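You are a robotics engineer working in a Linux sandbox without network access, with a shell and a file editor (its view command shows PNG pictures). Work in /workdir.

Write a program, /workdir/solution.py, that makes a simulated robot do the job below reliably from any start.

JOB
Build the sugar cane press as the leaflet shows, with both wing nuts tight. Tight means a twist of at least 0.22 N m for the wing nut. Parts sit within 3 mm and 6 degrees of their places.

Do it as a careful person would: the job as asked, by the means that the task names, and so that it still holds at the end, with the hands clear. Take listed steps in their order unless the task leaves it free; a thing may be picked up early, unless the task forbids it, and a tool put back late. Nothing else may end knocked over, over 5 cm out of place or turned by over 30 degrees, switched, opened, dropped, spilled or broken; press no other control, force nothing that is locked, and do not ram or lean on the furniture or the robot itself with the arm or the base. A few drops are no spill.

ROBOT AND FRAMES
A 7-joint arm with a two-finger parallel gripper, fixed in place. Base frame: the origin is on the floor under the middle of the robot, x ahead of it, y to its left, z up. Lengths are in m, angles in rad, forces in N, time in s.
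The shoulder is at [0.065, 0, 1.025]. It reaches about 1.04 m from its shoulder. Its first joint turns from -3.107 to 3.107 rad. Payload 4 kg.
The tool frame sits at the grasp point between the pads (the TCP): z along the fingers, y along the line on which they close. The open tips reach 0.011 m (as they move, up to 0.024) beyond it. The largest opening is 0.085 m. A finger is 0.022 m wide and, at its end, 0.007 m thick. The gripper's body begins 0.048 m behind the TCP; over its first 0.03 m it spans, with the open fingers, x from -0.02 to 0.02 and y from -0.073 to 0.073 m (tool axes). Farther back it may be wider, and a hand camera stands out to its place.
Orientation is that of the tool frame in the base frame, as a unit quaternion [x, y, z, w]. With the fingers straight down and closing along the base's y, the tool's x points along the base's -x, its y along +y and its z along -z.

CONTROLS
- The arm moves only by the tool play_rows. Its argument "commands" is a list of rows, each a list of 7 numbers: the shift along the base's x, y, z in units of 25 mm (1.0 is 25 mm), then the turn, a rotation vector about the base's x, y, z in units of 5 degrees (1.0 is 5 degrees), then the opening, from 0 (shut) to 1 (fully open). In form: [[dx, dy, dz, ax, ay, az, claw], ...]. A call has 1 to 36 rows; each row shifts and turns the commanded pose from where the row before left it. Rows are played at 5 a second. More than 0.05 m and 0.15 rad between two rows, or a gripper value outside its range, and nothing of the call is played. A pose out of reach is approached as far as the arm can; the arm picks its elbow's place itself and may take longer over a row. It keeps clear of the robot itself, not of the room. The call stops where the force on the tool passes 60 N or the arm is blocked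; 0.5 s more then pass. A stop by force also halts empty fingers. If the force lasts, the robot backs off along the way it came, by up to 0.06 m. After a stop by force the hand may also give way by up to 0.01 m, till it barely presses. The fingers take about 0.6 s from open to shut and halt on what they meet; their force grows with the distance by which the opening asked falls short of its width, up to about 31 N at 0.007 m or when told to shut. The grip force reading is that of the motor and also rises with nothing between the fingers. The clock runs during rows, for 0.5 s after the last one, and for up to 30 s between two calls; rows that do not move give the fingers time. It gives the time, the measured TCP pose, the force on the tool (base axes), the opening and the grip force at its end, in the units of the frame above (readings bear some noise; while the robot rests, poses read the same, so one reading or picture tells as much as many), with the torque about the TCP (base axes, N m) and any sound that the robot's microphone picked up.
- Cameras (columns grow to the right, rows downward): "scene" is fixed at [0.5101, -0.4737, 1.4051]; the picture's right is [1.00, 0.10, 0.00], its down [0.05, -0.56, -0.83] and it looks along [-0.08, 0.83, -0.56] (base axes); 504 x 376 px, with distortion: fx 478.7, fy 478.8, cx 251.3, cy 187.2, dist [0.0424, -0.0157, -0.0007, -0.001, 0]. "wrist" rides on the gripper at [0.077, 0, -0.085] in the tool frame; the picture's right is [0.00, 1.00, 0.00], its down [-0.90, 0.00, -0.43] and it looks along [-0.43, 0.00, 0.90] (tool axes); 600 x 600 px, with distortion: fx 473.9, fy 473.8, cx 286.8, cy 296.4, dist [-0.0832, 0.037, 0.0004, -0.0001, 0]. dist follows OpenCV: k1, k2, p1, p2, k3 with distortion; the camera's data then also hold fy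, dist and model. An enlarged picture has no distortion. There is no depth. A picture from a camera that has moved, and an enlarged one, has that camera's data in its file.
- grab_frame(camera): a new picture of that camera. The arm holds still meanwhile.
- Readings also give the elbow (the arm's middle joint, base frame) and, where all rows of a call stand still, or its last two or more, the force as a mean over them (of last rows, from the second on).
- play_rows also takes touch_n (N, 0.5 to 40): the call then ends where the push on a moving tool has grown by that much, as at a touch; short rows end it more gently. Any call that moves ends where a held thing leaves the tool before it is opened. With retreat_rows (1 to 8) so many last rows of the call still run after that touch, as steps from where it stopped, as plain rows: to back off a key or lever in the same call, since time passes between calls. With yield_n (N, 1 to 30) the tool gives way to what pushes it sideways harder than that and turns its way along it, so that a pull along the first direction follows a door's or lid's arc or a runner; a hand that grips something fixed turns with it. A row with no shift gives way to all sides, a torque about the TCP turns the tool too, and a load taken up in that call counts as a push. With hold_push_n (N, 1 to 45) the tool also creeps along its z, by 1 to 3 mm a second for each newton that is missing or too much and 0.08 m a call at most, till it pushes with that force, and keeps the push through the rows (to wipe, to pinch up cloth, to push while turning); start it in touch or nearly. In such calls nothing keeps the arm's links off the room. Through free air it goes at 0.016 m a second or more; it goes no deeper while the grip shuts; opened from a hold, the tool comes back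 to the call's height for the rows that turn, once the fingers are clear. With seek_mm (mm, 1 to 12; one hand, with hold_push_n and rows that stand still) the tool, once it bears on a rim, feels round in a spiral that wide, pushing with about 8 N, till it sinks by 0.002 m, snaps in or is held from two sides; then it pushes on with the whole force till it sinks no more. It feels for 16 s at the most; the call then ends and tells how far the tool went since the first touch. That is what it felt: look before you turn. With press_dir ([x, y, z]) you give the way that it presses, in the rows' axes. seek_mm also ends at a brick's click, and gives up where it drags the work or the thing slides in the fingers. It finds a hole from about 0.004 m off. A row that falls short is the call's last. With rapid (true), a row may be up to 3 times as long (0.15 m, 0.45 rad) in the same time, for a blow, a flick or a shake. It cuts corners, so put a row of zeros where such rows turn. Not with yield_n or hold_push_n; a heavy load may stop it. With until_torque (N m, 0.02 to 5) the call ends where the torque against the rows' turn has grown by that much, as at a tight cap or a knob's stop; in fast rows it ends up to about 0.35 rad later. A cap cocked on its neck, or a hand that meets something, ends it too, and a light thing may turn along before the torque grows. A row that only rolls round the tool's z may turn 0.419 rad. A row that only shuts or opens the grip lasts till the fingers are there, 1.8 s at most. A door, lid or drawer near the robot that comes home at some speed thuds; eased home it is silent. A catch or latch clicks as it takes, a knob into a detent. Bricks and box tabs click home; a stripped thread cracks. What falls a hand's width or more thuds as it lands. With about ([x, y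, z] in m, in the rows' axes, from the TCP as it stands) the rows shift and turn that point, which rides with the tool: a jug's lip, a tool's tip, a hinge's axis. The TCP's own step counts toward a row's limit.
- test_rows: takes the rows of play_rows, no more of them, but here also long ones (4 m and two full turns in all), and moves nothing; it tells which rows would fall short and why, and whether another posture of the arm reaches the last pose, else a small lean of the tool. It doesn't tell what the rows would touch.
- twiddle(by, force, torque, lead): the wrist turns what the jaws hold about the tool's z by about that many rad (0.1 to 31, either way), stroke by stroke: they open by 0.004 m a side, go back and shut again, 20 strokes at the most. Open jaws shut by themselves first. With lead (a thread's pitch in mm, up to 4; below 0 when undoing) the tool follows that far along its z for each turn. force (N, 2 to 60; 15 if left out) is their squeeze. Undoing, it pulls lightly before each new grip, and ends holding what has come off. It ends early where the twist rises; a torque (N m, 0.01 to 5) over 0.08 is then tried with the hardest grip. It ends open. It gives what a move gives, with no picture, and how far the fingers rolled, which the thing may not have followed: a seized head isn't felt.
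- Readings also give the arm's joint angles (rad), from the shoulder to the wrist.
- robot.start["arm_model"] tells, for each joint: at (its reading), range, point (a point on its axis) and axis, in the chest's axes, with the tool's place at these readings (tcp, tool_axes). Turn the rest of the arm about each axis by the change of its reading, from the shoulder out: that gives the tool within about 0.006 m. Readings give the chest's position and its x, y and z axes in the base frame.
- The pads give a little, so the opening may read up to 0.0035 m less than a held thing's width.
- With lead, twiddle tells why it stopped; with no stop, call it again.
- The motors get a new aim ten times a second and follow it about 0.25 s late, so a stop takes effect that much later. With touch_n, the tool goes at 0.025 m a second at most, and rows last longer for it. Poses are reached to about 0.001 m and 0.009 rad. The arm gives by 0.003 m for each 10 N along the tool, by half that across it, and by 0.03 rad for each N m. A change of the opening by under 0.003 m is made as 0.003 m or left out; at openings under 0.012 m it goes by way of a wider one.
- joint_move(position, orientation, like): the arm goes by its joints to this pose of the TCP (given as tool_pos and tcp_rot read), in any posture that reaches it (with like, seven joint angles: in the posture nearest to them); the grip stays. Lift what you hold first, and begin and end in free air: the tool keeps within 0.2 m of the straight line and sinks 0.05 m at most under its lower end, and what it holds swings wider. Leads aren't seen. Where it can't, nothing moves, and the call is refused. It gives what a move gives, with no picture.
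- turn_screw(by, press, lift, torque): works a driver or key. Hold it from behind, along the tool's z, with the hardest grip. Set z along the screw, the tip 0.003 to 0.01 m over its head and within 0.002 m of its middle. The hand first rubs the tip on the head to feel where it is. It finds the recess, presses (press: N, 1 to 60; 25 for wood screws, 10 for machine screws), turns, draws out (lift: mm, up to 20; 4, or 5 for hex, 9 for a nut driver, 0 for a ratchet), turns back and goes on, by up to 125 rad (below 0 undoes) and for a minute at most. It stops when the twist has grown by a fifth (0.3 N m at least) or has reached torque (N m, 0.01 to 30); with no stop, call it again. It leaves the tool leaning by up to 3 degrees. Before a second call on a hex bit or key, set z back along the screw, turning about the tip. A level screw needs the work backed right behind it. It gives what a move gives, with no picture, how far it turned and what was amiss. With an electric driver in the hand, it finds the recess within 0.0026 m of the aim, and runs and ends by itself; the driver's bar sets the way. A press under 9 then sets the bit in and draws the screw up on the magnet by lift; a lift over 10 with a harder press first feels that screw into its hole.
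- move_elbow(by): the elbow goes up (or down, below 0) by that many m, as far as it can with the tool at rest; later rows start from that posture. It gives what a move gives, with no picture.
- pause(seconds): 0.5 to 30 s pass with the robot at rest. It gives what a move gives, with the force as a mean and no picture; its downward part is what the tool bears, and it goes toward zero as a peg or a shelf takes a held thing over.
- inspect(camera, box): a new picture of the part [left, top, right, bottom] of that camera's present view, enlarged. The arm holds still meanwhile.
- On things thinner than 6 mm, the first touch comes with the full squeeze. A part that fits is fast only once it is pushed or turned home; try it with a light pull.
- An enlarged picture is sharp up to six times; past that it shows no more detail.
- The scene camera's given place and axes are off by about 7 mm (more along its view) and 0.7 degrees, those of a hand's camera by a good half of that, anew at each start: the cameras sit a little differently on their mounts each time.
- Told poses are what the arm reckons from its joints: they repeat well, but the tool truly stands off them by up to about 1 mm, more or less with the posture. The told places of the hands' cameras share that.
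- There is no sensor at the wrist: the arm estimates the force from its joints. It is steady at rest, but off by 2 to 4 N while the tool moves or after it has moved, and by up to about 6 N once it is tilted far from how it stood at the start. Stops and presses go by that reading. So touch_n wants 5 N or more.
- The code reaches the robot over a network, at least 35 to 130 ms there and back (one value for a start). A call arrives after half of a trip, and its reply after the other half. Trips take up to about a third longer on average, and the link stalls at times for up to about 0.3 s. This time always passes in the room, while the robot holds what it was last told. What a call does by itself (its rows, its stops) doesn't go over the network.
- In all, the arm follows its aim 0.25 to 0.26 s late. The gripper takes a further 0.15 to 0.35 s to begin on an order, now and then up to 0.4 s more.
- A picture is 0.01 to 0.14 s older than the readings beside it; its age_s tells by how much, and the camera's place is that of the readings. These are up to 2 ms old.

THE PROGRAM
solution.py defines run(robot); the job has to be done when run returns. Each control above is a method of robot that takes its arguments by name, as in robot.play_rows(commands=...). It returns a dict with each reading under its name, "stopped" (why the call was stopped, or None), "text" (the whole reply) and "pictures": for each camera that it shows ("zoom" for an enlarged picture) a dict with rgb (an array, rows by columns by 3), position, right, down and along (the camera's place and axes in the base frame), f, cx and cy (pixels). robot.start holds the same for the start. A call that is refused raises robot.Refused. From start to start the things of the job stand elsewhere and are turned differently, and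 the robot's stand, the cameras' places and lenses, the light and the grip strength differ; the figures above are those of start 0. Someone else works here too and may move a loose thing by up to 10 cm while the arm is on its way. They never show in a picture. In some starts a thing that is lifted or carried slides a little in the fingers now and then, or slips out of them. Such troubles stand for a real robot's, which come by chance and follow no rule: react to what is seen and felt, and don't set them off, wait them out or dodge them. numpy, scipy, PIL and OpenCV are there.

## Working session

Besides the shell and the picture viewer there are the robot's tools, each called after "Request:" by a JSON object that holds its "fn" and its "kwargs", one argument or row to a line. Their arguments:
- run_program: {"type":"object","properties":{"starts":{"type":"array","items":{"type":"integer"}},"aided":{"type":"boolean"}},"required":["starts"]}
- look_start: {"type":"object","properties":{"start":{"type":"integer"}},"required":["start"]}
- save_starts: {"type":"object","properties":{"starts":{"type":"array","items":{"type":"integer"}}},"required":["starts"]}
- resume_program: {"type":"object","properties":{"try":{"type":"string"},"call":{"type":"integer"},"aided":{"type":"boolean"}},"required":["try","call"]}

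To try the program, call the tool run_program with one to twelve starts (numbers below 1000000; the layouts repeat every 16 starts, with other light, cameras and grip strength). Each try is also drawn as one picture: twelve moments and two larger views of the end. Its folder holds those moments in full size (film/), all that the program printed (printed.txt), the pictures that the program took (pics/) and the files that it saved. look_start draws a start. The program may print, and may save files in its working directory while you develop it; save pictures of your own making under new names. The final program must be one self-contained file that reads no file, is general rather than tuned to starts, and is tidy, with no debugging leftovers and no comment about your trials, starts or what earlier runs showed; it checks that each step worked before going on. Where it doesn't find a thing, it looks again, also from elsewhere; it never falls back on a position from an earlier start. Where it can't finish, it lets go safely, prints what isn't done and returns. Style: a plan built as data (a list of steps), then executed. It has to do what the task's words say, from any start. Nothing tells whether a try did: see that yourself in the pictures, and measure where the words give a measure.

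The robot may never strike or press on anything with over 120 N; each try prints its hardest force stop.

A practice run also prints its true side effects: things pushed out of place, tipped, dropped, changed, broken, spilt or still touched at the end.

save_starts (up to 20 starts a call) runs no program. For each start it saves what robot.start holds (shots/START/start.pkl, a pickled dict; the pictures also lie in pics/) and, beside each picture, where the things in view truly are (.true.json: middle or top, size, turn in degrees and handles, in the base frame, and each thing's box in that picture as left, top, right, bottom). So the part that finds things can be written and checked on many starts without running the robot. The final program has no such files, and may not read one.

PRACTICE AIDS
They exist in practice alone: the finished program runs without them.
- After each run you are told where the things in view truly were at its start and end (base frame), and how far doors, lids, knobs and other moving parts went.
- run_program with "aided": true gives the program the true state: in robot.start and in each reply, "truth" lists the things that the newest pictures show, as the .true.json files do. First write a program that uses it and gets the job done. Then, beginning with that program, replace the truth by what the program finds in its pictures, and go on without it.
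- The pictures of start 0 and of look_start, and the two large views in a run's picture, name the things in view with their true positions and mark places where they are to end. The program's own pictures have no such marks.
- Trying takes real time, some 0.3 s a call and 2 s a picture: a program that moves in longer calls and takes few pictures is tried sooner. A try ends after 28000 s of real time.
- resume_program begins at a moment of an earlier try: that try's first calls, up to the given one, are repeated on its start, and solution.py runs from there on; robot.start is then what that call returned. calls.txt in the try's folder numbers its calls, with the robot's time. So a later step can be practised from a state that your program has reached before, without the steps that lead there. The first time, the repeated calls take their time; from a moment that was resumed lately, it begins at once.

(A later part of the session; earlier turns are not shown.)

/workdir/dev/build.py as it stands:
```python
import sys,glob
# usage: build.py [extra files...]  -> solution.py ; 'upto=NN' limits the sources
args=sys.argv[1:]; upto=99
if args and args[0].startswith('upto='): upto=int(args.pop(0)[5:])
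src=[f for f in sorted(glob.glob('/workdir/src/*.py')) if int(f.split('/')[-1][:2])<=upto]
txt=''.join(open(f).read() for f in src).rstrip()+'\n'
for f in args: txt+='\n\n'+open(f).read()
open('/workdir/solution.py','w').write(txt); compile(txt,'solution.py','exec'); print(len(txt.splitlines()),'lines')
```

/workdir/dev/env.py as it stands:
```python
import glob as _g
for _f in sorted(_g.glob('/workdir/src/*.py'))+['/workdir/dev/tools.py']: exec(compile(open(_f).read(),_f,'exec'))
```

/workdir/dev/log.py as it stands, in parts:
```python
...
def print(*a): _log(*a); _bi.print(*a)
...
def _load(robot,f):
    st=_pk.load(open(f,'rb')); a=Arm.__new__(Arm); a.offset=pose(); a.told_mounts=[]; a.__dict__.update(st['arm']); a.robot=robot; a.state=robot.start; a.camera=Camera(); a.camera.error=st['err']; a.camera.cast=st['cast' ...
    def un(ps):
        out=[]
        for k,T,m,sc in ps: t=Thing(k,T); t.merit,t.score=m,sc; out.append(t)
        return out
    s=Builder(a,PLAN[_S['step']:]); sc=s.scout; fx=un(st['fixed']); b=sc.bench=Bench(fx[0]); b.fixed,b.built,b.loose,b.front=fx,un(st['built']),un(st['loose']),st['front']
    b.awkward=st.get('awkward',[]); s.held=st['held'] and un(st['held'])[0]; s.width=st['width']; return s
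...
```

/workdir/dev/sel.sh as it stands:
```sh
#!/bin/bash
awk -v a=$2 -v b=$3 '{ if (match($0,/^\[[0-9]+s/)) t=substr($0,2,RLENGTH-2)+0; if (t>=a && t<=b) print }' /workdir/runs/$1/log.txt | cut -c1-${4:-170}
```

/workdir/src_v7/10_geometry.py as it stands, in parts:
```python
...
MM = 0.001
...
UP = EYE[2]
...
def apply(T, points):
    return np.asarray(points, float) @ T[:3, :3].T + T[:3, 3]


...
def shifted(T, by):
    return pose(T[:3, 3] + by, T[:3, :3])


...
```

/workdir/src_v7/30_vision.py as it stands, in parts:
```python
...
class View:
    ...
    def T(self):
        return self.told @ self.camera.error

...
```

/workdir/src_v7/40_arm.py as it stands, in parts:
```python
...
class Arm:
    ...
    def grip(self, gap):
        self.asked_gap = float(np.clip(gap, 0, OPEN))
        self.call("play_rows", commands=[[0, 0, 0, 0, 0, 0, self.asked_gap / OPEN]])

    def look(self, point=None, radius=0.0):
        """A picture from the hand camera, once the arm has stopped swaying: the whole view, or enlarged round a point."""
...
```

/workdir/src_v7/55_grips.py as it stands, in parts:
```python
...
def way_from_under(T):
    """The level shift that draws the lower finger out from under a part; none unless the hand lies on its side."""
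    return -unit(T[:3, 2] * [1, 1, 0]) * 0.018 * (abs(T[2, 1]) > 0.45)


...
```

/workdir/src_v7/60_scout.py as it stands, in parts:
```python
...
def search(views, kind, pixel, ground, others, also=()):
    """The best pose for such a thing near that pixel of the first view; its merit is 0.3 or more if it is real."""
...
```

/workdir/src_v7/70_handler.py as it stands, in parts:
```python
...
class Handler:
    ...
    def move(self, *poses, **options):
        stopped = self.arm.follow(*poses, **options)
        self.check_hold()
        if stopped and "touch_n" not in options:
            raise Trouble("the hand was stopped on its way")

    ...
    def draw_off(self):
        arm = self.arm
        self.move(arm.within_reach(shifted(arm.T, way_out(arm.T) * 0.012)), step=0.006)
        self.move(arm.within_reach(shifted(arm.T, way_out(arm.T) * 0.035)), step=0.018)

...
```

```bash
cd /workdir && grep -rn "move_elbow" --include=*.py . | cut -c1-200 | head -20; grep -l "move_elbow" runs/*/calls.txt | head; cat dev/log.py
```

```text
./runs/024_start3/solution.py:1171:            self.arm.call("move_elbow", by=0.2)
./runs/040_start0/solution.py:1895:            T=arm.T; t=arm.state['time_s']; arm.call('move_elbow',by=0.1)
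runs/024_start3/calls.txt
runs/025_start3/calls.txt
runs/026_start3/calls.txt
runs/027_start3/calls.txt
runs/028_start3/calls.txt
runs/029_start3/calls.txt
runs/030_start3/calls.txt
runs/031_start3/calls.txt
runs/032_start3/calls.txt
runs/033_start3/calls.txt
import pickle as _pk, time as _tm, traceback as _tb
np.set_printoptions(precision=1,suppress=True,linewidth=200)
_S=dict(n=0,calls=0,pics=0,arm=None,t0=_tm.time(),views=[])
def show(T): return f"{T[:3,3]*1000} yaw {yaw_of(T)/DEG:.1f} lean {rotvec(swing(UP,T[:3,2]))[:2]/DEG}"
import builtins as _bi
def _log(*a):
    with open('log.txt','a') as f: _bi.print(*a,file=f)
def print(*a): _log(*a); _bi.print(*a)
def _say(*a):
    _log(f"[{_S['arm'].state['time_s']:.0f}s c{_S['calls']}]",*a)
def _draw(view,things,others=()):
    im=view.rgb.copy()
    for th in things:
        p,t=view.edges_of(th,[o for o in list(things)+list(others) if o is not th])
        for u in view.project(apply(th.T,p)): cv2.circle(im,tuple(np.round(u*16).astype(int)),14,(0,255,255) if th.kind in('base','plate','bar') else (255,0,255),-1,cv2.LINE_AA,4)
    return im
def _snap(view,things,tag,others=()):
    cv2.imwrite(f"v{_S['calls']:04d}_{tag}.jpg",_draw(view,things,others)[...,::-1],[cv2.IMWRITE_JPEG_QUALITY,80])
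def _wrap(owner,name):
    def deco(f):
        old=owner[name] if isinstance(owner,dict) else getattr(owner,name)
        new=lambda *a,**k:f(old,*a,**k)
        if isinstance(owner,dict): owner[name]=new
        else: setattr(owner,name,new)
    return deco
@_wrap(Arm,'__init__')
def _(old,s,robot): old(s,robot); _S['arm']=s
@_wrap(Arm,'ask')
def _(old,s,control,**k):
    _S['calls']+=1; return old(s,control,**k)
@_wrap(Handler,'check_hold')
def _(old,s):
    try: old(s)
    except Trouble: _say(f'   LOST gap {s.arm.gap*1000:.1f} for {s.width*1000:.1f}'); raise
@_wrap(Scout,'go')
def _(old,s,*a):
    r=old(s,*a); r or _say('   NOT ARRIVED',(s.arm.T-a[0])[:3,3]*1000,s.arm.q); return r
@_wrap(Scout,'refind_base')
def _(old,s,view,*a):
    T=s.base.T; old(s,view,*a); _say('   REFIND base',show(inv(T)@s.base.T)); _snap(view,[s.base],'refind')
@_wrap(Trouble,'__init__')
def _(old,s,*a): old(s,*a); _say('   trouble:',*a)
for _n in('find_press','find_parts','slide','key','tighten','stand_back'):
    @_wrap(Builder,_n)
    def _(old,s,*a):
        try: return old(s,*a)
        except Trouble: raise
        except Exception: print('BUG',_tb.format_exc()[-1500:]); raise
@_wrap(Arm,'call')
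def _(old,s,control,**k):
    r=old(s,control,**k); st=s.state
    snd=[l[:160] for l in st['text'].splitlines() if any(w in l.lower() for w in('sound','heard','leant','out of reach','thud'))]
    if (r and not 'touch_n' in k) or snd or control not in('play_rows','joint_move'): _say('   call',control,'stop:',(r or '')[:90],'F',np.array(st['ft_force']),'gap',round(st['finger_gap']*1000,1),f'q3 {s.q[2]:.2f}',snd or '')
    return r
@_wrap(Arm,'look')
def _(old,s,*a):
    _S['pics']+=1; v=_S['view']=old(s,*a); _S['prev']=_S.get('last'); _S['last']=v
    _S['views'].append((_S['calls'],v.f,v.centre,v.told,s.T,s.gap)); return v
def _rel(s,T): return show(inv(s.bench.board.T)@T)
@_wrap(Scout,'get_bearings')
def _(old,s):
    old(s); c=s.arm.camera; _say('bearings base',show(s.base.T),'cam',c.error[:3,3]*1000,rotvec(c.error)/DEG*10,'front',round(s.bench.front,3),'leaflet',[_rel(s,t.T) for t in s.bench.fixed[2:]])
@_wrap(Scout,'scan')
def _(old,s,*a):
    before=list(s.bench.loose); v=old(s,*a); f=lambda t:f"{t.kind}{np.round(apply(inv(s.bench.board.T),t.middle)*1000).astype(int).tolist()}t{tilt_of(t.T)/DEG:.0f}m{t.merit:.2f}"
    ch=['-'+f(t) for t in before if t not in s.bench.loose]+['+'+f(t) for t in s.bench.loose if t not in before]
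    if ch: _say('  scan',' '.join(ch)); _snap(v,s.bench.loose,'scan',s.bench.built)
    return v
@_wrap(Scout,'survey')
def _(old,s,*a): old(s,*a); _say('survey',dict(Counter(t.kind for t in s.bench.loose)))
@_wrap(Scout,'study')
def _(old,s,part):
    m=part.middle; p=old(s,part); _say(f'  study {p.kind} score {p.score:.2f} moved {norm(p.middle-m)*1000:.1f} tilt {tilt_of(p.T)/DEG:.0f}',_rel(s,p.T)); _snap(_S['last'],[p],'study',s.bench.around(p)); return p
@_wrap(globals(),'plan_taking')
def _(old,arm,bench,part,seat):
    t=_tm.time(); r=old(arm,bench,part,seat)
    if r: g,up=r; _say(f"  plan w{g.width*1000:.1f} play {g.play*1000:.1f} lean {180-tilt_of(part.T@g.T)/DEG:.0f} up {up if up is None else round(between(up,UP)/DEG)} {_tm.time()-t:.1f}s")
    else: _pk.dump(([(t.kind,t.T) for t in bench.fixed],[(t.kind,t.T) for t in bench.built],[(t.kind,t.T) for t in bench.loose if t is not part],(part.kind,part.T),seat,arm.q),open(f"stuck{_S['calls']}.pkl",'wb'))
    return r
@_wrap(globals(),'fit')
def _(old,thing,views,reaches,others=(),sure=FREE,slips=()):
    T0,m=thing.T,thing.middle; r=old(thing,views,reaches,others,sure,slips); who=sys._getframe(2).f_code.co_name
    if who=='sight_load': _S['opts'].append(thing)
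    if who in('reach_round','track_base','sight_built') or who=='watch_base' and thing.score<0.42:
        _say(f"   {who} {thing.kind} {thing.score:.2f} shift {(thing.middle-m)*1000} turn {rotvec(thing.T@inv(T0))/DEG}"); _snap(views[-1],[thing],who,others)
    return r
import sys
@_wrap(Handler,'sight_load')
def _(old,s):
    T0,m=s.held.T,s.held.middle; _S['opts']=[]
    try: return old(s)
    finally:
        if s.held: lk=[likeness(_S['last'],t) for t in _S['opts']]; _say(f"   load {lk[0]:.2f}/{max(lk[1:]):.2f} gap {s.arm.gap*1000:.1f} shift {(s.held.middle-m)*1000} turn {rotvec(s.held.T@inv(T0))/DEG}"); _snap(_S['last'],[s.load],'load')
@_wrap(Handler,'move')
def _(old,s,*poses,**k):
    r=old(s,*poses,**k)
    if 'touch_n' in k: _say(f"   guarded{k['touch_n']} {'TOUCH' if r else 'free'} left {(s.arm.T[:3,3]-poses[-1][:3,3])*1000} F {np.array(s.arm.state['ft_force'])}")
    elif norm(s.arm.T[:3,3]-poses[-1][:3,3])>0.002 and not r: _say('   SHORT',(s.arm.T[:3,3]-poses[-1][:3,3])*1000,s.arm.q)
    return r
@_wrap(Handler,'put_down')
def _(old,s,*up):
    p=old(s,*up); _say('  put',_rel(s,p.T)); return p
def _save(s,name):
    pack=lambda ts:[(t.kind,t.T,getattr(t,'merit',1),t.score) for t in ts]; a=s.arm; b=s.bench
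    _pk.dump(dict(arm={k:v for k,v in a.__dict__.items() if k not in('robot','state','camera')},err=a.camera.error,cast=a.camera.cast,fixed=pack(b.fixed),built=pack(b.built),loose=pack(b.loose),front=b.front,awkward=b.awkward,held=s.held and pack([s.held]),width=s.width,calls=_S['calls'],step=_S.get('step')),open(name+'.pkl','wb'))
def _load(robot,f):
    st=_pk.load(open(f,'rb')); a=Arm.__new__(Arm); a.offset=pose(); a.told_mounts=[]; a.__dict__.update(st['arm']); a.robot=robot; a.state=robot.start; a.camera=Camera(); a.camera.error=st['err']; a.camera.cast=st['cast']; _S['arm']=a; _S['calls']=st['calls']; _S['step']=st['step']+2*('awkward' not in st)
    def un(ps):
        out=[]
        for k,T,m,sc in ps: t=Thing(k,T); t.merit,t.score=m,sc; out.append(t)
        return out
    s=Builder(a,PLAN[_S['step']:]); sc=s.scout; fx=un(st['fixed']); b=sc.bench=Bench(fx[0]); b.fixed,b.built,b.loose,b.front=fx,un(st['built']),un(st['loose']),st['front']
    b.awkward=st.get('awkward',[]); s.held=st['held'] and un(st['held'])[0]; s.width=st['width']; return s
@_wrap(Builder,'carry_out')
def _(old,s,step):
    _say('==',step.name); _S['step']=PLAN.index(step); s.bench and _save(s,f"ck{_S['calls']}"); return old(s,step)
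@_wrap(Builder,'recover')
def _(old,s,*a):
    _say('!! recover'); s.bench and _save(s,f"rc{_S['calls']}")
    try: return old(s,*a)
    except Trouble: raise
    except Exception: print('BUG',_tb.format_exc()[-1500:]); raise
@_wrap(globals(),'filling')
def _(old,view,thing,others,*a):
    r=old(view,thing,others,*a)
    if sys._getframe(2).f_code.co_name=='seen_in_place': _say(f"   placed {thing.kind} {thing.score:.2f} fill {r[0]:.2f} shown {r[1]:.2f}"); _snap(view,[thing],'placed',others)
    return r
@_wrap(Builder,'seen_in_place')
def _(old,s,step,turn):
    r=old(s,step,turn); _say('   in place:',r and show(inv(s.seat(step))@r.T)); r or _snap(_S['last'],[],'notplaced'); return r
@_wrap(Builder,'sight_nut')
def _(old,s,nut):
    T=nut.T
    try: old(s,nut)
    finally: _say('   nut',show(inv(T)@nut.T),f"height {(nut.T[2,3]-s.scout.base.T[2,3])*1000-111.5:.1f} YAW {wrap(yaw_of(inv(s.scout.base.T)@nut.T),np.pi)/DEG:.0f}"); _snap(_S['last'],[nut],'nut')
@_wrap(Arm,'roll')
def _(old,s,angle,step,**k):
    g=s.gap; r=old(s,angle,step,**k); st=s.state
    if step<0.39: _say(f"   roll {angle:.2f} gap {g*1000:.1f}>{s.gap*1000:.1f} F {np.array(st['ft_force'])} M {np.round(st['ft_torque'],2).tolist()} q7 {s.q[6]:.2f} q3 {s.q[2]:.2f} gf {st['grip_force']}")
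    return r
@_wrap(Arm,'seek')
def _(old,s):
    p=s.T[:3,3]; old(s); _say('   SEEK',(s.T[:3,3]-p)*1000)
def _resume(path,recover=False,steps=99):
    def run(robot):
        try:
            b=_load(robot,path); b.todo=b.todo[:steps]
            if recover and b.recover(b.todo[0]): b.todo.pop(0)
            b.work(); print('LEFT',[s.name for s in b.todo])
        except Exception: print(_tb.format_exc()[-1500:])
    return run
@_wrap(globals(),'run')
def _(old,robot):
    try: old(robot)
    except Exception: print(_tb.format_exc()[-1500:])
    finally:
        _pk.dump(_S['views'],open('views.pkl','wb')); _say('END pics',_S['pics'],f"real {_tm.time()-_S['t0']:.0f}s")
@_wrap(globals(),'plan_dragging')
def _(old,arm,bench,part):
    r=old(arm,bench,part); _say('  DRAG plan',r and (round(r[0].width*1000),r[1]@bench.board.T[:3,:3]*1000)); return r
@_wrap(Handler,'make_room')
def _(old,s,part):
    r=old(s,part); _say('  MAKE ROOM',r); return r
```

```bash
cd /workdir && bash dev/sel.sh 071_start88 640 900 200 | grep -vE "guarded|reach_round|load " | head -60; echo; bash dev/sel.sh 071_start89 900 1230 200 | grep -vE "guarded|reach_round|load " | head -60
```

```text
[666s c505]   put [398.3  -5.9   8.4] yaw -129.9 lean [-57.7 -69. ]
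[674s c515]   study nut score 0.62 moved 2.6 tilt 91 [399.5  -3.8   8.6] yaw -111.8 lean [-59.1 -68.7]
[674s c515]   plan w11.9 play 6.0 lean 8 up 35 5.2s
[707s c536]   put [395.3  15.8  -0. ] yaw -109.9 lean [-0.  0.]
[710s c543]   scan -nut[395, 16, 11]t0m1.00 +nut[378, 28, 8]t123m0.57
[715s c547]   study nut score 0.58 moved 21.4 tilt 123 [384.5  21.8  13.5] yaw -138.4 lean [-90.4 -83. ]
[715s c547]   plan w37.5 play 6.0 lean 3 up 90 6.2s
[742s c565]   put [398.3  12.1   8.4] yaw -129.9 lean [-57.7 -69. ]
[750s c574]   study nut score 0.62 moved 3.3 tilt 91 [400.5  14.9   8.6] yaw -109.5 lean [-56.2 -71. ]
[750s c574]   plan w11.9 play 6.0 lean 8 up 35 5.1s
[783s c594]   put [395.3  33.8  -0. ] yaw -109.9 lean [-0.  0.]
[788s c598]    call pause stop:  F [-0.1  1.  -1.8] gap 84.8 q3 -0.18 
[788s c603]   scan -nut[395, 34, 11]t0m1.00 +nut[378, 45, 8]t123m0.57
[792s c607]   study nut score 0.60 moved 21.2 tilt 123 [384.1  38.8  13.5] yaw -135.6 lean [-86.8 -86.6]
[792s c607]   plan w37.5 play 6.0 lean 3 up 90 6.5s
[821s c625]   put [398.3  30.1   8.4] yaw -129.9 lean [-57.7 -69. ]
[821s c625]    trouble: the nut won't stand upright
To put on the left wing nut: the nut won't stand upright.
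[821s c625] !! recover
[833s c633]    in place: None
[855s c645] survey {'bar': 1, 'gear': 3, 'nut': 2}
[864s c655]   study nut score 0.62 moved 2.5 tilt 90 [294.7 -30.6   8.4] yaw 138.5 lean [-82.2  36.3]
[864s c655]   plan w36.0 play 6.0 lean 2 up 35 4.9s
[895s c675]   put [275.7  16.5  -0. ] yaw -129.9 lean [-0.  0.]

[904s c756]   scan -nut[-63, 414, 3]t95m0.24
[904s c756]    trouble: the nut is not where it was seen
[904s c756] survey {'bar': 1, 'gear': 3, 'nut': 1}
[918s c772]   study nut score 0.43 moved 0.3 tilt 89 [144.2  15.7   8.4] yaw 112.8 lean [-7.7 88.9]
[918s c772]   plan w11.9 play 6.0 lean 8 up 35 5.9s
[956s c794]   put [ 393.5 -130.1    0. ] yaw -134.9 lean [0. 0.]
[964s c805]   scan -nut[394, -130, 11]t0m1.00 +nut[381, -111, 8]t123m0.55
[970s c809]   study nut score 0.57 moved 22.6 tilt 123 [ 384.5 -119.7   13.6] yaw -160.4 lean [-116.3  -40.2]
[970s c809]   plan w37.5 play 6.0 lean 4 up 90 4.8s
[996s c827]   put [ 397.6 -132.6    8.5] yaw -134.9 lean [-63.6 -63.7]
[1004s c833]   study nut score 0.54 moved 3.0 tilt 91 [ 397.  -135.7    8.6] yaw -154.0 lean [-64.4 -63.7]
[1004s c833]   plan w11.9 play 6.0 lean 8 up 35 4.0s
[1033s c851]   put [ 396.  -108.5    0. ] yaw -114.9 lean [0. 0.]
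[1039s c860]   scan -nut[396, -108, 11]t0m1.00 +nut[375, -105, 8]t123m0.55
[1044s c864]   study nut score 0.56 moved 21.3 tilt 123 [ 384.4 -104.    13.6] yaw -86.8 lean [   4.9 -122.9]
[1044s c864]   plan w37.5 play 6.0 lean 5 up 90 4.5s
[1075s c884]   put [ 397.6 -132.6    8.5] yaw -134.9 lean [-63.6 -63.7]
[1082s c890]   study nut score 0.57 moved 3.6 tilt 91 [ 396.2 -136.     8.6] yaw -153.7 lean [-64.2 -63.8]
[1082s c890]   plan w11.9 play 6.0 lean 8 up 35 4.1s
[1110s c908]   put [ 396.  -108.5    0. ] yaw -114.9 lean [0. 0.]
[1115s c917]   scan -nut[396, -108, 11]t0m1.00 +nut[375, -106, 8]t123m0.55
[1121s c921]   study nut score 0.52 moved 21.9 tilt 123 [ 383.6 -104.9   13.6] yaw -85.7 lean [   7.6 -122.8]
[1121s c921]   plan w37.5 play 6.0 lean 5 up 90 3.7s
[1150s c940]   put [ 397.6 -132.6    8.5] yaw -134.9 lean [-63.6 -63.7]
[1150s c940]    trouble: the nut won't stand upright
To put on the right wing nut: the nut won't stand upright.
[1150s c940] !! recover
[1158s c947]    in place: None
[1183s c966] survey {'bar': 1, 'gear': 3, 'nut': 1}
[1192s c973]   study nut score 0.52 moved 2.5 tilt 90 [ 396.2 -134.7    8.5] yaw -153.7 lean [-64.3 -63.6]
[1192s c973]   plan w11.9 play 6.0 lean 8 up 35 4.4s
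[1225s c993]   put [ 396.  -108.5    0. ] yaw -114.9 lean [0. 0.]
[1228s c1001]   scan -nut[396, -109, 11]t0m1.00 +nut[375, -105, 8]t123m0.54
```

```bash
cd /workdir && bash dev/sel.sh 071_start88 670 720 200; echo ...; bash dev/sel.sh 071_start88 860 910 200;  echo; bash dev/sel.sh 071_start89 1180 1340 200
```

```text
[674s c515]   study nut score 0.62 moved 2.6 tilt 91 [399.5  -3.8   8.6] yaw -111.8 lean [-59.1 -68.7]
[674s c515]   plan w11.9 play 6.0 lean 8 up 35 5.2s
[685s c519]    reach_round nut 0.51 shift [-0.9 -0.4  0. ] turn [-0.2 -0.3  1.5]
[688s c521]    guarded8 free left [ 0.3  0.2 -0.1] F [0.1 0.  1.7]
[691s c525]    load 0.54/0.55 gap 12.0 shift [-0.1 -0.   0.1] turn [1.1 1.1 0.4]
[695s c527]    load 0.57/0.61 gap 12.0 shift [ 0.  -0.1 -0. ] turn [ 0.9 -0.4  0.4]
[699s c530]    guarded6 free left [ 0.2 -0.3  3.3] F [-0.6  1.2  2. ]
[707s c536]   put [395.3  15.8  -0. ] yaw -109.9 lean [-0.  0.]
[710s c543]   scan -nut[395, 16, 11]t0m1.00 +nut[378, 28, 8]t123m0.57
[715s c547]   study nut score 0.58 moved 21.4 tilt 123 [384.5  21.8  13.5] yaw -138.4 lean [-90.4 -83. ]
[715s c547]   plan w37.5 play 6.0 lean 3 up 90 6.2s
...
[864s c655]   study nut score 0.62 moved 2.5 tilt 90 [294.7 -30.6   8.4] yaw 138.5 lean [-82.2  36.3]
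[864s c655]   plan w36.0 play 6.0 lean 2 up 35 4.9s
[872s c658]    reach_round nut 0.55 shift [-0.3 -0.   0. ] turn [ 0.   0.9 -0.3]
[875s c660]    guarded8 free left [ 0.8 -0.1  0.4] F [-0.2  0.2  0.8]
[878s c662]    guarded6 free left [ 0.1 -0.4  2.3] F [0.  0.4 3.9]
[882s c667]    load 0.49/0.46 gap 37.6 shift [-1.3  0.1 -1. ] turn [ 1.1 -1.1 -1.7]
[887s c670]    load 0.41/0.44 gap 37.6 shift [-0.2 -0.   0.1] turn [-0.3  1.  -0.1]
[892s c672]    guarded6 free left [ 0.4 -0.7  3.6] F [-0.5  2.1  0.4]
[895s c675]   put [275.7  16.5  -0. ] yaw -129.9 lean [-0.  0.]
[904s c683]   study nut score 0.56 moved 2.5 tilt 1 [278.1  15.8   0.1] yaw -130.9 lean [ 0.4 -0.6]
[904s c683]   plan w37.5 play 6.0 lean 1 up None 1.3s
[908s c685]    reach_round nut 0.63 shift [-0.2 -0.5  0. ] turn [-0.1  0.9 -0.6]

[1183s c966] survey {'bar': 1, 'gear': 3, 'nut': 1}
[1192s c973]   study nut score 0.52 moved 2.5 tilt 90 [ 396.2 -134.7    8.5] yaw -153.7 lean [-64.3 -63.6]
[1192s c973]   plan w11.9 play 6.0 lean 8 up 35 4.4s
[1203s c977]    reach_round nut 0.56 shift [-1.2 -0.4 -0. ] turn [-0.1 -0.3  0. ]
[1206s c979]    guarded8 free left [0.5 0.4 0. ] F [-1.2 -0.5 -0.3]
[1210s c983]    load 0.56/0.46 gap 11.9 shift [ 0.2 -0.1  0.2] turn [1.2 0.5 0.1]
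[1213s c985]    load 0.48/0.47 gap 11.9 shift [-0.   0.  -0.1] turn [0.3 0.3 0. ]
[1217s c987]    guarded6 free left [0.3 0.1 3. ] F [1.1 0.7 1.6]
[1225s c993]   put [ 396.  -108.5    0. ] yaw -114.9 lean [0. 0.]
[1228s c1001]   scan -nut[396, -109, 11]t0m1.00 +nut[375, -105, 8]t123m0.54
[1233s c1005]   study nut score 0.57 moved 21.3 tilt 123 [ 384.5 -103.7   13.6] yaw -88.4 lean [   3.5 -123.1]
[1233s c1005]   plan w37.5 play 6.0 lean 3 up 90 4.2s
[1242s c1008]    reach_round nut 0.58 shift [-0.7  0.1  0. ] turn [-0.5  0.5  0.1]
[1245s c1010]    guarded8 free left [0.4 0.2 0.6] F [-0.6 -0.9  0.6]
[1247s c1012]    guarded6 free left [0.1 0.5 2.4] F [-0.7 -1.3  0.3]
[1252s c1017]    load 0.50/0.50 gap 38.1 shift [ 0.3  0.2 -0.3] turn [-0.  -0.4  0.2]
[1256s c1019]    load 0.44/0.44 gap 38.1 shift [-0.   0.1  0. ] turn [ 0.2 -0.1  0.3]
[1259s c1021]    guarded6 free left [-0.1  0.2  3.4] F [ 0.1 -1.6  2.6]
[1263s c1024]   put [ 397.6 -132.6    8.5] yaw -134.9 lean [-63.6 -63.7]
[1269s c1030]   study nut score 0.57 moved 2.9 tilt 90 [ 396.1 -135.3    8.5] yaw -154.2 lean [-64.6 -63.2]
[1269s c1030]   plan w11.9 play 6.0 lean 8 up 35 5.2s
[1276s c1032]    reach_round nut 0.59 shift [-0.1 -0.2 -0. ] turn [ 0.8 -0.2 -0.2]
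[1279s c1034]    guarded8 free left [-0.3  0.  -0. ] F [-1.9  0.2 -1. ]
[1282s c1038]    load 0.54/0.44 gap 11.9 shift [-0.1 -0.1  0. ] turn [1.  0.3 0.2]
[1286s c1040]    load 0.45/0.45 gap 11.9 shift [-0.1 -0.  -0.1] turn [ 0.1 -0.2 -0.1]
[1290s c1042]    guarded6 free left [-0.2 -0.4  2.9] F [ 1.4 -0.1 -0.5]
[1296s c1046]    SHORT [-1.1  1.2 -1.5] [-0.6  1.3 -0.7  1.1 -0.   1.5  0.7]
[1298s c1048]   put [ 396.  -108.5    0. ] yaw -114.9 lean [0. 0.]
[1307s c1060]   study nut score 0.55 moved 3.0 tilt 1 [ 398.9 -109.4    0.1] yaw 65.4 lean [-0.7 -0.2]
[1307s c1060]   plan w37.5 play 6.0 lean 1 up None 1.5s
[1314s c1063]    reach_round nut 0.59 shift [0.6 0.4 0. ] turn [ 0.9 -0.3  0.8]
[1316s c1065]    guarded8 free left [ 0.2 -0.4  0.2] F [-0.7 -0.2 -0.2]
[1320s c1069]    load 0.42/0.43 gap 38.1 shift [-0.5  0.2 -0.3] turn [-1.2  1.3 -0.3]
[1324s c1072]    load 0.37/0.35 gap 38.1 shift [ 0.1  0.1 -0.2] turn [ 0.1 -0.2  0.4]
[1324s c1073]    track_base base 0.66 shift [-0.9  0.6 -0. ] turn [ 0. -0. -0.]
[1329s c1076]    guarded9 free left [-0.5 -0.5  3.9] F [-1.4 -0.5  1.1]
[1332s c1080]    placed nut 0.61 fill 0.56 shown 1.00
[1332s c1080]    in place: [ 0.1 -0.4  0. ] yaw 0.6 lean [-0.5 -0.1]
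[1332s c1080] == tighten the left wing nut
[1335s c1082]    track_base base 0.67 shift [ 0.6 -0.4  0. ] turn [ 0.  -0.   0.1]
[1335s c1083]    nut [-0.5 -0.1  0.1] yaw 0.0 lean [-0.6  0. ] height 6.8 YAW 1
[1338s c1084]    guarded8 free left [ 0.4 -0.4  0.4] F [-0.1 -0.7 -0.7]
```

```bash
cd /workdir && cat dev/nutstat2.py; cat dev/nutstat.py; cat dev/rv.py; cat dev/mont.py; sed -n 1165,1175p runs/024_start3/solution.py; sed -n 1885,1905p runs/040_start0/solution.py; cat runs/040_start0/printed.txt | head -30
```

```text
import glob,re,sys
for f in sorted(glob.glob('runs/0[3-9]*/printed.txt')):
    on=False; put=False
    for l in open(f):
        m=re.search(r'study (\w+) score .* moved (\S+) tilt (\d+)',l)
        if m:
            if on and put and m[1]=='nut': print(f[5:-12],'->',m[3].rjust(3),'moved',m[2],'|',lean,'|',g,'|',ld)
            on=put=False; continue
        m=re.search(r'plan w11.[89] play \S+ lean (\d+) up 35',l)
        if m: on=True; lean=m[1]; ld=''; continue
        if 'recover' in l or '==' in l: on=put=False
        if on and 'guarded6' in l: g=l.split('guarded6')[1].strip()
        if on and 'load' in l: ld+=l.split('shift')[1].split('turn')[0].strip()
        if on and '  put' in l: put=True
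import glob,re,sys
from collections import Counter,defaultdict
kind=sys.argv[1]; st=defaultdict(Counter)
for f in sorted(glob.glob('runs/0[3-9]*/printed.txt')):
    last=None; plan=None; put=None
    for l in open(f):
        m=re.search(r'study (\w+) score .* tilt (\d+)',l)
        if m:
            if put and m[1]==kind: st[put][int(m[2])//10*10]+=1
            put=None; last=(m[1],int(round(int(m[2])/10)*10)); continue
        m=re.search(r'plan w([\d.]+) play \S+ lean (\d+) up (\w+)',l)
        if m and last and last[0]==kind: plan=(last[1],m[1],m[3]); lean=m[2]; continue
        if 'recover' in l or '==' in l: plan=put=None
        m=re.search(r'  put .* lean \[\s*(\S+)\s+(\S+)\s*\]',l)
        if m and plan: put=plan; plan=None
for k in sorted(st): print(k,dict(st[k]))
exec(open('/workdir/dev/env.py').read())
def run_state(run,ck):
    st=pickle.load(open(f'runs/{run}/{ck}.pkl','rb')); cam=Camera(); cam.error,cam.cast=st['err'],st['cast']
    un=lambda ps:[Thing(k,T) for k,T,m,s in ps]
    fx=un(st['fixed']); b=Bench(fx[0]); b.fixed,b.built,b.loose,b.front=fx,un(st['built']),un(st['loose']),st['front']
    return cam,b
@lru_cache(None)
def _pics(run): return [(fn,json.load(open(fn))) for fn in sorted(glob.glob(f'runs/{run}/pics/*_zoom.json'))]
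def run_view(run,cam,call):
    vs=pickle.load(open(f'runs/{run}/views.pkl','rb')); c,f,centre,told,T,gap=max((v for v in vs if v[0]<=call),key=lambda v:v[0])
    fns=[fn for fn,j in _pics(run) if norm(np.array(j['position'])-told[:3,3])<1e-3 and abs(j['f']-f)<1 and abs(j['cx']-centre[0])<1 and abs(j['cy']-centre[1])<1 and norm(np.array(j['along'])-told[:3,2])<0.01]
    fn=min(fns,key=lambda fn:abs(int(fn.split('/')[-1].split('_')[0])-c))
    rgb=cv2.imread(fn.replace('.json','.png'))[...,::-1].copy()
    return View(dict(rgb=rgb,f=f,cx=centre[0],cy=centre[1],position=told[:3,3],right=told[:3,0],down=told[:3,1],along=told[:3,2]),cam,Thing('hand',T,hand_shape(round(gap/MM))))
import sys, numpy as np
from PIL import Image, ImageDraw
def mont(files,out,cols=3,size=None):
    ims=[Image.open(f).convert('RGB') for f in files]
    w=size or max(i.size[0] for i in ims); h=size or max(i.size[1] for i in ims)
    rows=(len(ims)+cols-1)//cols
    M=Image.new('RGB',(w*cols,h*rows))
    for k,(i,f) in enumerate(zip(ims,files)):
        if size: i.thumbnail((size,size))
        ImageDraw.Draw(i).text((3,3),f.split('/')[-1],fill=(255,255,0))
        M.paste(i,(w*(k%cols),h*(k//cols)))
    M.save(out)
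if __name__=='__main__':
    mont(sys.argv[4:],sys.argv[1],int(sys.argv[2]),int(sys.argv[3]) or None)
        return self.bench.built[0]

    def go(self, T):
        if self.arm.follow(*route(self.arm, self.bench, T)):
            raise Trouble("the hand was stopped on its way")
        if abs(self.arm.q[2]) > 0.25:
            self.arm.call("move_elbow", by=0.2)

    def visit(self, stations):
        """Goes to each of the stations that can be reached."""
        for at, slant in stations:
        print(f"Stopping: {trouble}.")
    print("Not done: " + "; ".join(step.name for step in todo) + "." if todo else "The press is built.")


def run(robot):
    arm=Arm(robot); np.set_printoptions(precision=2)
    for r,h in ((0.4,1.0),(0.55,0.95),(0.68,0.92)):
        T=tool_pose([0.065+r*0.8,r*0.6,h],2.5); arm.jump(T); print('start',arm.q)
        for turn in (-3,3,-1.5):
            arm.follow(*[turned(arm.T,rz(turn*k/3),arm.T[:3,3]) for k in (1,2,3)]); print(' rolled',turn,arm.q)
            T=arm.T; t=arm.state['time_s']; arm.call('move_elbow',by=0.1)
            print('  elbow',arm.q,(arm.T-T)[:3,3]*1000,round(arm.state['time_s']-t,1),arm.state['text'].splitlines()[0])
        arm.roll(1.5,0.4); print(' pure roll',arm.q)
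        arm.roll(-1.5,0.4); print(' pure roll',arm.q)
start [ 0.63  0.28 -0.01  1.69  0.    1.18 -1.28]
 rolled -3 [ 1.4   1.21  2.16  1.72 -1.07  2.05 -3.05]
  elbow [ 1.39  1.21  2.16  1.72 -1.07  2.05 -3.05] [-0.1 -0.4  0. ] 0.9 time_s: 15.6
 rolled 3 [ 1.53  0.53  1.38  1.72 -0.54  1.34 -0.67]
  elbow [ 0.96  0.28  0.42  1.7  -0.12  1.19 -1.13] [ 0.4 -0.1  0.5] 2.6 time_s: 23.6
 rolled -1.5 [ 1.15  0.3   0.69  1.71 -0.21  1.2  -2.54]
  elbow [ 0.82  0.27  0.25  1.7  -0.07  1.18 -2.68] [ 0.2 -0.1  0.1] 1.7 time_s: 28.4
 pure roll [ 1.4   1.21  2.16  1.72 -1.07  2.05 -3.06]
 pure roll [ 1.46  0.44  1.19  1.72 -0.42  1.27 -2.29]
start [ 0.64  0.66 -0.    1.23  0.    1.25 -1.27]
 rolled -3 [ 1.19  1.33  2.01  1.29 -1.45  2.05 -3.06]
  elbow [ 1.19  1.33  2.01  1.29 -1.45  2.05 -3.06] [ 0.1 -0.3  0.2] 0.9 time_s: 43.3
 rolled 3 [ 1.21  0.93  1.31  1.27 -0.88  1.55 -0.26]
  elbow [ 0.81  0.66  0.32  1.25 -0.2   1.27 -0.72] [ 0.3 -0.3 -0.1] 2.7 time_s: 51.4
 rolled -1.5 [ 0.98  0.7   0.66  1.26 -0.43  1.31 -2.06]
  elbow [ 0.79  0.65  0.3   1.26 -0.2   1.26 -2.23] [-0.3  0.1  0.5] 1.6 time_s: 55.9
 pure roll [ 1.19  1.33  2.    1.28 -1.44  2.04 -3.05]
 pure roll [ 1.14  0.82  1.05  1.27 -0.69  1.42 -1.88]
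start [ 0.64  1.07  0.01  0.49 -0.01  1.58 -1.27]
 rolled -3 [ 0.9   1.28  1.68  0.54 -1.5   1.87 -3.06]
  elbow [ 0.9   1.26  1.63  0.55 -1.46  1.86 -3.06] [-0.1 -0.1  0.3] 1.0 time_s: 70.7
 rolled 3 [ 0.88  1.25  1.55  0.51 -1.39  1.85 -0.08]
  elbow [ 0.71  1.07  0.34  0.5  -0.3   1.6  -0.28] [0.  0.1 0.5] 3.3 time_s: 79.4
 rolled -1.5 [ 0.75  1.07  0.51  0.53 -0.45  1.59 -1.74]
  elbow [ 0.69  1.06  0.26  0.52 -0.23  1.57 -1.8 ] [-0.1 -0.2  0.2] 1.4 time_s: 83.7
 pure roll [ 0.89  1.27  1.63  0.54 -1.47  1.86 -3.06]
 pure roll [ 0.78  1.1   0.68  0.5  -0.6   1.64 -1.7 ]
```

```bash
cd /workdir && cat > dev/nutstat3.py <<'EOF'
import glob,re,sys
from collections import Counter,defaultdict
rows=[]
for f in sorted(glob.glob('runs/0[5-9]*/log.txt')):
    plan=put=None; last=None; g=''
    for l in open(f):
        m=re.search(r'study (\w+) score .* moved (\S+) tilt (\d+) \[(.*?)\] yaw (\S+)',l)
        if m:
            if put and m[1]=='nut' and plan: rows.append((f[5:-8],t,last,plan,put,int(m[3]),m[2],g))
            put=plan=None; last=(m[1],int(m[3])); continue
        m=re.search(r'plan w([\d.]+) play \S+ lean (\d+) up (\w+)',l)
        if m and last and last[0]=='nut': plan=(m[1],m[2],m[3]); continue
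        if 'recover' in l or '==' in l: plan=put=None
        if 'guarded6' in l: g=l.split('guarded6')[1].strip()
        m=re.search(r'^\[(\d+)s c(\d+)\]   put \[(.*?)\] yaw (\S+)',l)
        if m and plan: put=([round(float(x)) for x in m[3].split()[:2]],round(float(m[4]))); t=m[2]
st=defaultdict(Counter)
for r in rows: st[(round(r[2][1],-1),r[3][0][:2],r[3][2])][round(r[5],-1)]+=1
for k in sorted(st): print(k,dict(st[k]))
for r in rows:
    if r[3][0]=='11.9' and r[3][2]=='35': print(r[0],r[1],r[3][1],r[4],'->',r[5],r[6],r[7])
EOF
python3 dev/nutstat3.py; head -5 runs/071_start88/calls.txt | cut -c1-300; ls runs/071_start88 | grep -v "^v0\|^ck\|^rc"
```

```text
(60, '11', '35') {0: 1}
(70, '11', '35') {0: 1}
(80, '11', '35') {0: 4}
(90, '11', '35') {0: 35, 120: 13}
(90, '36', '35') {0: 3}
(90, '37', '18') {0: 2}
(120, '20', '93') {90: 1}
(120, '20', '98') {90: 1}
(120, '37', '90') {90: 16}
(130, '20', '98') {90: 1}
070_start54 1869 8 ([394, -130], -131) -> 1 3.2 free left [-0.  -0.   3.9] F [-3.9 -1.2 -1.8]
070_start54 1935 8 ([292, -113], 169) -> 0 2.5 free left [-0.4  0.2  3.4] F [-4.6 -0.8 -3.4]
070_start55 888 8 ([272, -131], -170) -> 1 1.8 free left [-0.1 -0.4  3.6] F [-0.6  2.2  0.5]
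070_start58 914 8 ([394, -130], -150) -> 1 1.7 free left [ 0.6 -0.1  3.6] F [-3.5 -2.4 -0.2]
070_start65 594 8 ([392, -131], -175) -> 1 2.0 free left [0.1 0.  3.5] F [4.1 1.6 2. ]
070_start66 455 8 ([192, -131], -154) -> 1 0.6 free left [0.1 0.7 4.2] F [-1.7 -0.5  0.4]
070_start66 518 8 ([192, -131], -174) -> 123 21.3 free left [-0.2 -0.7  4.3] F [-1.5 -0.8  2.4]
070_start66 572 8 ([192, -131], -174) -> 1 1.4 free left [ 0.4 -0.6  3.5] F [-1.3 -0.8  1. ]
070_start67 644 8 ([392, -131], -155) -> 1 1.3 free left [0.1 0.1 4.3] F [1.  1.3 3.5]
070_start69 574 1 ([396, -37], -90) -> 1 1.6 free left [0.2 0.  2.9] F [0.4 0.1 1.5]
070_start69 627 8 ([394, -130], -130) -> 122 21.9 free left [ 0.3 -0.4  3.1] F [-0.7 -0.1  1.7]
070_start69 680 8 ([394, -130], -130) -> 2 1.7 free left [ 0.2 -0.1  2.2] F [-0.3 -1.2  4.1]
070_start70 429 8 ([292, -113], 169) -> 1 2.0 free left [-0.5 -0.2  3.7] F [-2.9  1.3  0.7]
070_start71 905 8 ([-272, -131], 150) -> 121 22.7 free left [ 0.6 -0.3  3.5] F [1.4 0.9 1.2]
070_start71 965 8 ([-352, -131], 170) -> 1 1.9 free left [-0.1  0.   3.4] F [2.3 1.8 1.5]
070_start72 523 8 ([395, 16], -110) -> 1 2.2 free left [ 0.  -0.2  2.6] F [-1.1 -1.8  3.9]
070_start72 661 8 ([396, 0], -90) -> 122 22.3 free left [ 0.6 -0.5  3.1] F [ 0.6 -1.8  3.4]
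070_start72 713 8 ([395, 16], -110) -> 0 2.9 free left [-0.3 -0.5  2.7] F [-0.4  1.2  2.1]
070_start73 627 8 ([274, -130], -155) -> 1 2.1 free left [0.5 0.  3.7] F [ 0.2 -0.4 -0.2]
070_start73 703 8 ([392, -131], -175) -> 1 1.7 free left [-0.2  0.   3.6] F [ 0.6 -1.5 -0.2]
070_start74 767 8 ([394, -130], -150) -> 2 2.4 free left [ 0.4 -0.5  4. ] F [1.3 0.3 1.9]
070_start74 854 8 ([-312, -131], 150) -> 1 3.3 free left [-0.   0.4  2.9] F [-0.9  3.2  2.1]
071_start75 558 8 ([311, -131], -156) -> 1 1.3 free left [0.2 0.8 3.7] F [-1.6  0.7  2.2]
071_start75 619 8 ([372, -131], -176) -> 122 24.5 free left [0.7 0.4 3.5] F [ 1.1 -1.3  3.3]
071_start75 675 8 ([392, -131], -176) -> 1 4.6 free left [0.2 0.2 3.3] F [-0.6 -1.7  3.9]
071_start77 875 3 ([395, -21], -150) -> 1 2.4 free left [0.1 0.4 2.3] F [-0.1 -2.9  0.6]
071_start78 634 8 ([352, -131], -150) -> 1 0.7 free left [ 0.5 -0.4  3.7] F [ 1.1  2.2 -1.7]
071_start79 501 8 ([272, -131], -174) -> 1 1.8 free left [0.5 0.3 3.8] F [ 1.1 -1.1 -0.3]
071_start80 587 8 ([291, -131], -155) -> 0 3.0 free left [-0.1 -0.8  3.3] F [-1.   0.9  2.3]
071_start81 662 8 ([394, -130], -155) -> 123 22.6 free left [-0.3  0.7  4.2] F [ 0.4 -1.4  2. ]
071_start81 723 8 ([394, -130], -155) -> 1 0.5 free left [ 0.3 -0.3  4.4] F [-0.4 -0.5  3.9]
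071_start82 560 8 ([375, -38], -134) -> 1 2.6 free left [1.  0.1 2.4] F [3.6 2.5 2.4]
071_start82 656 8 ([192, -131], -154) -> 1 2.1 free left [-0.7 -0.2  3.6] F [2.8 4.1 0.9]
071_start83 655 9 ([392, -131], -175) -> 1 2.3 free left [-0.5 -0.   1.5] F [ 0.8 -0.9  1.7]
071_start84 616 8 ([-394, -129], 146) -> 1 1.4 free left [-0.   0.3  3.9] F [ 1.1 -0.1  2.3]
071_start84 728 8 ([252, -131], -154) -> 1 0.4 free left [ 0.2 -0.7  4.1] F [ 0.4 -2.   1.3]
071_start88 476 8 ([395, -2], -110) -> 122 21.4 free left [-0.2 -0.   3.8] F [-0.7  2.2  0.2]
071_start88 536 8 ([395, 16], -110) -> 123 21.4 free left [ 0.2 -0.3  3.3] F [-0.6  1.2  2. ]
071_start88 594 8 ([395, 34], -110) -> 123 21.2 free left [ 0.1 -0.2  3.7] F [-0.9  1.6  0.1]
071_start89 633 8 ([274, -130], -155) -> 0 2.4 free left [-0.  -0.2  4. ] F [2.  0.1 2. ]
071_start89 693 8 ([392, -131], -175) -> 0 2.8 free left [ 0.7 -0.4  3.7] F [ 1.2 -0.1  2.4]
071_start89 794 8 ([394, -130], -135) -> 123 22.6 free left [0.3 0.5 4. ] F [ 1.7 -0.7  1.7]
071_start89 851 8 ([396, -108], -115) -> 123 21.3 free left [0.3 0.  2.7] F [ 1.3 -1.5  0.7]
071_start89 908 8 ([396, -108], -115) -> 123 21.9 free left [-0.6  0.3  2.9] F [ 1.1 -1.   1.1]
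071_start89 993 8 ([396, -108], -115) -> 123 21.3 free left [0.3 0.1 3. ] F [1.1 0.7 1.6]
071_start89 1048 8 ([396, -108], -115) -> 1 3.0 free left [-0.2 -0.4  2.9] F [ 1.4 -0.1 -0.5]
071_start92 806 8 ([392, -131], -175) -> 2 1.4 free left [0.6 0.1 3.9] F [-0.9 -0.2 -0.3]
071_start92 867 0 ([394, -130], -155) -> 1 1.4 free left [-0.2 -0.5  3.2] F [-0.4  0.1  0.1]
1 16.6 s joint_move
2 22.5 s joint_move
3 22.6 s inspect
4 22.7 s inspect
5 27.1 s play_rows
calls.txt
film
film.png
log.txt
pics
printed.txt
solution.py
v1005_load.jpg
v1008_load.jpg
v1009_track_base.jpg
v1010_sight_built.jpg
v1020_placed.jpg
v1028_study.jpg
v1030_reach_round.jpg
v1036_load.jpg
v1039_load.jpg
v1040_track_base.jpg
v1041_sight_built.jpg
v1051_placed.jpg
views.pkl
```

```bash
cd /workdir && awk '$2>1200 && $2<1230' runs/071_start89/calls.txt; ls runs/071_start89/*.pkl; awk '$2>690 && $2<712' runs/071_start88/calls.txt;  ls runs/071_start88/*.pkl; python3 dev/mont.py /tmp/m.png 3 400 runs/071_start89/v0979* runs/071_start89/v098[0-9]_load.jpg runs/071_start89/v1005* 2>&1 | tail -1; ls runs/071_start89/v09[7-9]*
```

```text
974 1200.3 s play_rows
975 1202.3 s joint_move
976 1203.3 s play_rows
977 1203.3 s inspect
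978 1204.3 s play_rows
979 1205.9 s play_rows
980 1207.4 s play_rows
981 1208.5 s play_rows
982 1209.6 s play_rows
983 1209.6 s inspect
984 1213.4 s play_rows
985 1213.4 s inspect
986 1214.5 s play_rows
987 1216.8 s play_rows
988 1217.6 s play_rows
989 1219.3 s play_rows
990 1220.5 s play_rows
991 1223.1 s play_rows
992 1224.0 s play_rows
993 1225.0 s play_rows
994 1227.8 s play_rows
995 1227.9 s inspect
996 1228.0 s inspect
997 1228.1 s inspect
998 1228.5 s inspect
999 1228.7 s inspect
1000 1229.2 s inspect
1001 1229.6 s inspect
runs/071_start89/ck101.pkl
runs/071_start89/ck1080.pkl
runs/071_start89/ck1177.pkl
runs/071_start89/ck1275.pkl
runs/071_start89/ck1316.pkl
runs/071_start89/ck1349.pkl
runs/071_start89/ck1381.pkl
runs/071_start89/ck198.pkl
runs/071_start89/ck228.pkl
runs/071_start89/ck23.pkl
runs/071_start89/ck279.pkl
runs/071_start89/ck337.pkl
runs/071_start89/ck419.pkl
runs/071_start89/ck448.pkl
runs/071_start89/ck476.pkl
runs/071_start89/ck530.pkl
runs/071_start89/ck604.pkl
runs/071_start89/ck666.pkl
runs/071_start89/ck71.pkl
runs/071_start89/rc120.pkl
runs/071_start89/rc543.pkl
runs/071_start89/rc714.pkl
runs/071_start89/rc940.pkl
runs/071_start89/views.pkl
523 690.2 s play_rows
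524 691.2 s play_rows
525 691.2 s inspect
526 694.7 s play_rows
527 694.8 s inspect
528 695.9 s play_rows
529 697.9 s play_rows
530 698.9 s play_rows
531 699.7 s play_rows
532 701.2 s play_rows
533 702.5 s play_rows
534 705.1 s play_rows
535 706.3 s play_rows
536 707.3 s play_rows
537 710.4 s play_rows
538 710.5 s inspect
539 710.6 s inspect
540 710.8 s inspect
541 711.1 s inspect
542 711.4 s inspect
543 711.8 s inspect
runs/071_start88/ck1020.pkl
runs/071_start88/ck115.pkl
runs/071_start88/ck144.pkl
runs/071_start88/ck173.pkl
runs/071_start88/ck20.pkl
runs/071_start88/ck206.pkl
runs/071_start88/ck239.pkl
runs/071_start88/ck266.pkl
runs/071_start88/ck293.pkl
runs/071_start88/ck321.pkl
runs/071_start88/ck352.pkl
runs/071_start88/ck449.pkl
runs/071_start88/ck702.pkl
runs/071_start88/ck757.pkl
runs/071_start88/ck843.pkl
runs/071_start88/ck88.pkl
runs/071_start88/ck929.pkl
runs/071_start88/ck960.pkl
runs/071_start88/ck990.pkl
runs/071_start88/rc374.pkl
runs/071_start88/rc625.pkl
runs/071_start88/views.pkl
FileNotFoundError: [Errno 2] No such file or directory: 'runs/071_start89/v0979*'
runs/071_start89/v0973_study.jpg
runs/071_start89/v0977_reach_round.jpg
runs/071_start89/v0983_load.jpg
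runs/071_start89/v0985_load.jpg
```

```bash
cd /workdir && cat > dev/t6.py <<'EOF'
def run(robot):
    import os
    b=_load(robot,os.environ.get('X') or open('/workdir/dev/ckpath').read().strip()); arm=b.arm; b.width=0.0119; arm.asked_gap=0; b.held=None
    k=[0]
    def shot(tag):
        k[0]+=1
        v=arm.look(apply(arm.T,UP*0.022),0.035); cv2.imwrite(f'x{k[0]}_{tag}.png',cv2.resize(v.rgb,(400,400))[...,::-1])
        print(tag,'gap',round(arm.gap*1000,1),'z',round(arm.T[2,3]*1000,1),'F',np.array(arm.state['ft_force']),'axis',arm.T[:3,2]*10, arm.q)
    shot('start')
    b.move(shifted(arm.T,-UP*MM)); shot('down')
    arm.grip(b.width+1*MM); shot('open1')
    arm.grip(b.width+4*MM); shot('open4')
    w=way_from_under(arm.T)+UP*2.5*MM
    for i in range(3):
        b.move(shifted(arm.T,w/3),step=0.002); shot(f'out{i}')
    b.draw_off(); shot('off')
EOF
echo /workdir/runs/071_start89/rc940.pkl > dev/ckpath; python3 dev/build.py dev/log.py dev/t6.py
```

```text
2309 lines
```

Request:
{"fn": "resume_program", "kwargs": {
  "try": "071_start89",
  "call": 987
}}

```text
start 89: the program ran to its end; ended at 1227 s after 16 calls; force stops 0; side effects: none; picture: runs/072_start89/film.png
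truly, at the start (base frame, m): red press base middle [0.329, 0.428, 0.817], turned -45.0 degrees; brass bush middle [-0.073, 0.547, 0.762], turned 110.0 degrees; brass bush middle [-0.033, 0.65, 0.762], turned 92.0 degrees; fluted roller middle [0.215, 0.5, 0.8], turned -143.0 degrees; iron gear middle [0.484, 0.142, 0.758], turned 138.0 degrees; brass bush middle [0.137, 0.781, 0.762], turned -108.0 degrees; brass bush middle [0.014, 0.747, 0.753], turned -76.0 degrees; fluted roller middle [0.034, 0.443, 0.816], turned -164.0 degrees; iron gear middle [0.468, 0.293, 0.758], turned 43.0 degrees; brass bush middle [0.203, 0.711, 0.762], turned -101.0 degrees; brass bush middle [0.096, 0.696, 0.762], turned -45.0 degrees; fluted roller middle [0.257, 0.686, 0.773], turned -35.0 degrees; iron gear middle [0.616, 0.118, 0.758], turned 48.0 degrees; red top plate middle [0.576, 0.293, 0.766], turned -45.0 degrees; turning bar middle [0.223, 0.322, 0.787], turned -45.0 degrees; wing nut middle [0.508, 0.048, 0.76], turned -37.0 degrees
truly, at the end (base frame, m): red press base middle [0.329, 0.428, 0.817], turned -45.0 degrees; brass bush middle [0.347, 0.402, 0.784], turned 22.0 degrees; brass bush middle [0.348, 0.445, 0.866], turned 101.0 degrees; fluted roller middle [0.304, 0.446, 0.84], turned 145.0 degrees; iron gear middle [0.484, 0.142, 0.758], turned 138.0 degrees; brass bush middle [0.304, 0.446, 0.866], turned -105.0 degrees; fluted roller middle [0.348, 0.445, 0.84], turned -135.0 degrees; iron gear middle [0.468, 0.293, 0.758], turned 43.0 degrees; brass bush middle [0.348, 0.446, 0.784], turned -116.0 degrees; brass bush middle [0.347, 0.401, 0.866], turned -116.0 degrees; fluted roller middle [0.346, 0.401, 0.84], turned -34.0 degrees; iron gear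 middle [0.616, 0.118, 0.758], turned 48.0 degrees; red top plate middle [0.337, 0.434, 0.862], turned -45.0 degrees; turning bar middle [0.223, 0.322, 0.787], turned -45.0 degrees; wing nut middle [0.497, 0.064, 0.76], turned -132.0 degrees; wing nut middle [0.271, 0.5, 0.886], turned -44.0 degrees
start gap 11.9 z 778.3 F [1.1 0.7 1.6] axis [-4.2  6.8 -6. ] [-0.5  1.2 -0.5  1.1 -0.2  1.5  0.8]
down gap 11.9 z 778.2 F [0.9 0.4 3.5] axis [-4.2  6.8 -6. ] [-0.5  1.2 -0.5  1.1 -0.2  1.5  0.8]
open1 gap 12.9 z 777.3 F [-0.4  1.   1.3] axis [-4.2  6.8 -6. ] [-0.5  1.2 -0.5  1.1 -0.2  1.5  0.8]
open4 gap 15.0 z 777.8 F [-0.4  1.6  2.4] axis [-4.2  6.8 -6. ] [-0.5  1.2 -0.5  1.1 -0.2  1.5  0.8]
out0 gap 15.0 z 778.2 F [-0.6  1.   2.1] axis [-4.2  6.8 -6. ] [-0.5  1.3 -0.5  1.1 -0.2  1.5  0.8]
out1 gap 15.7 z 778.4 F [ 0.4 -0.5  0.5] axis [-4.2  6.8 -6. ] [-0.5  1.3 -0.5  1.1 -0.2  1.5  0.8]
out2 gap 15.7 z 779.7 F [-0.1  0.3  0. ] axis [-4.2  6.8 -6. ] [-0.5  1.3 -0.4  1.1 -0.2  1.6  0.8]
off gap 15.7 z 808.2 F [ 0.4 -1.  -0.4] axis [-4.2  6.8 -6. ] [-0.5  1.3 -0.4  0.9 -0.2  1.7  0.8]
```

```bash
cd /workdir && python3 dev/mont.py /tmp/m.png 4 400 runs/072_start89/x*.png
```

```text
(no output)
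```

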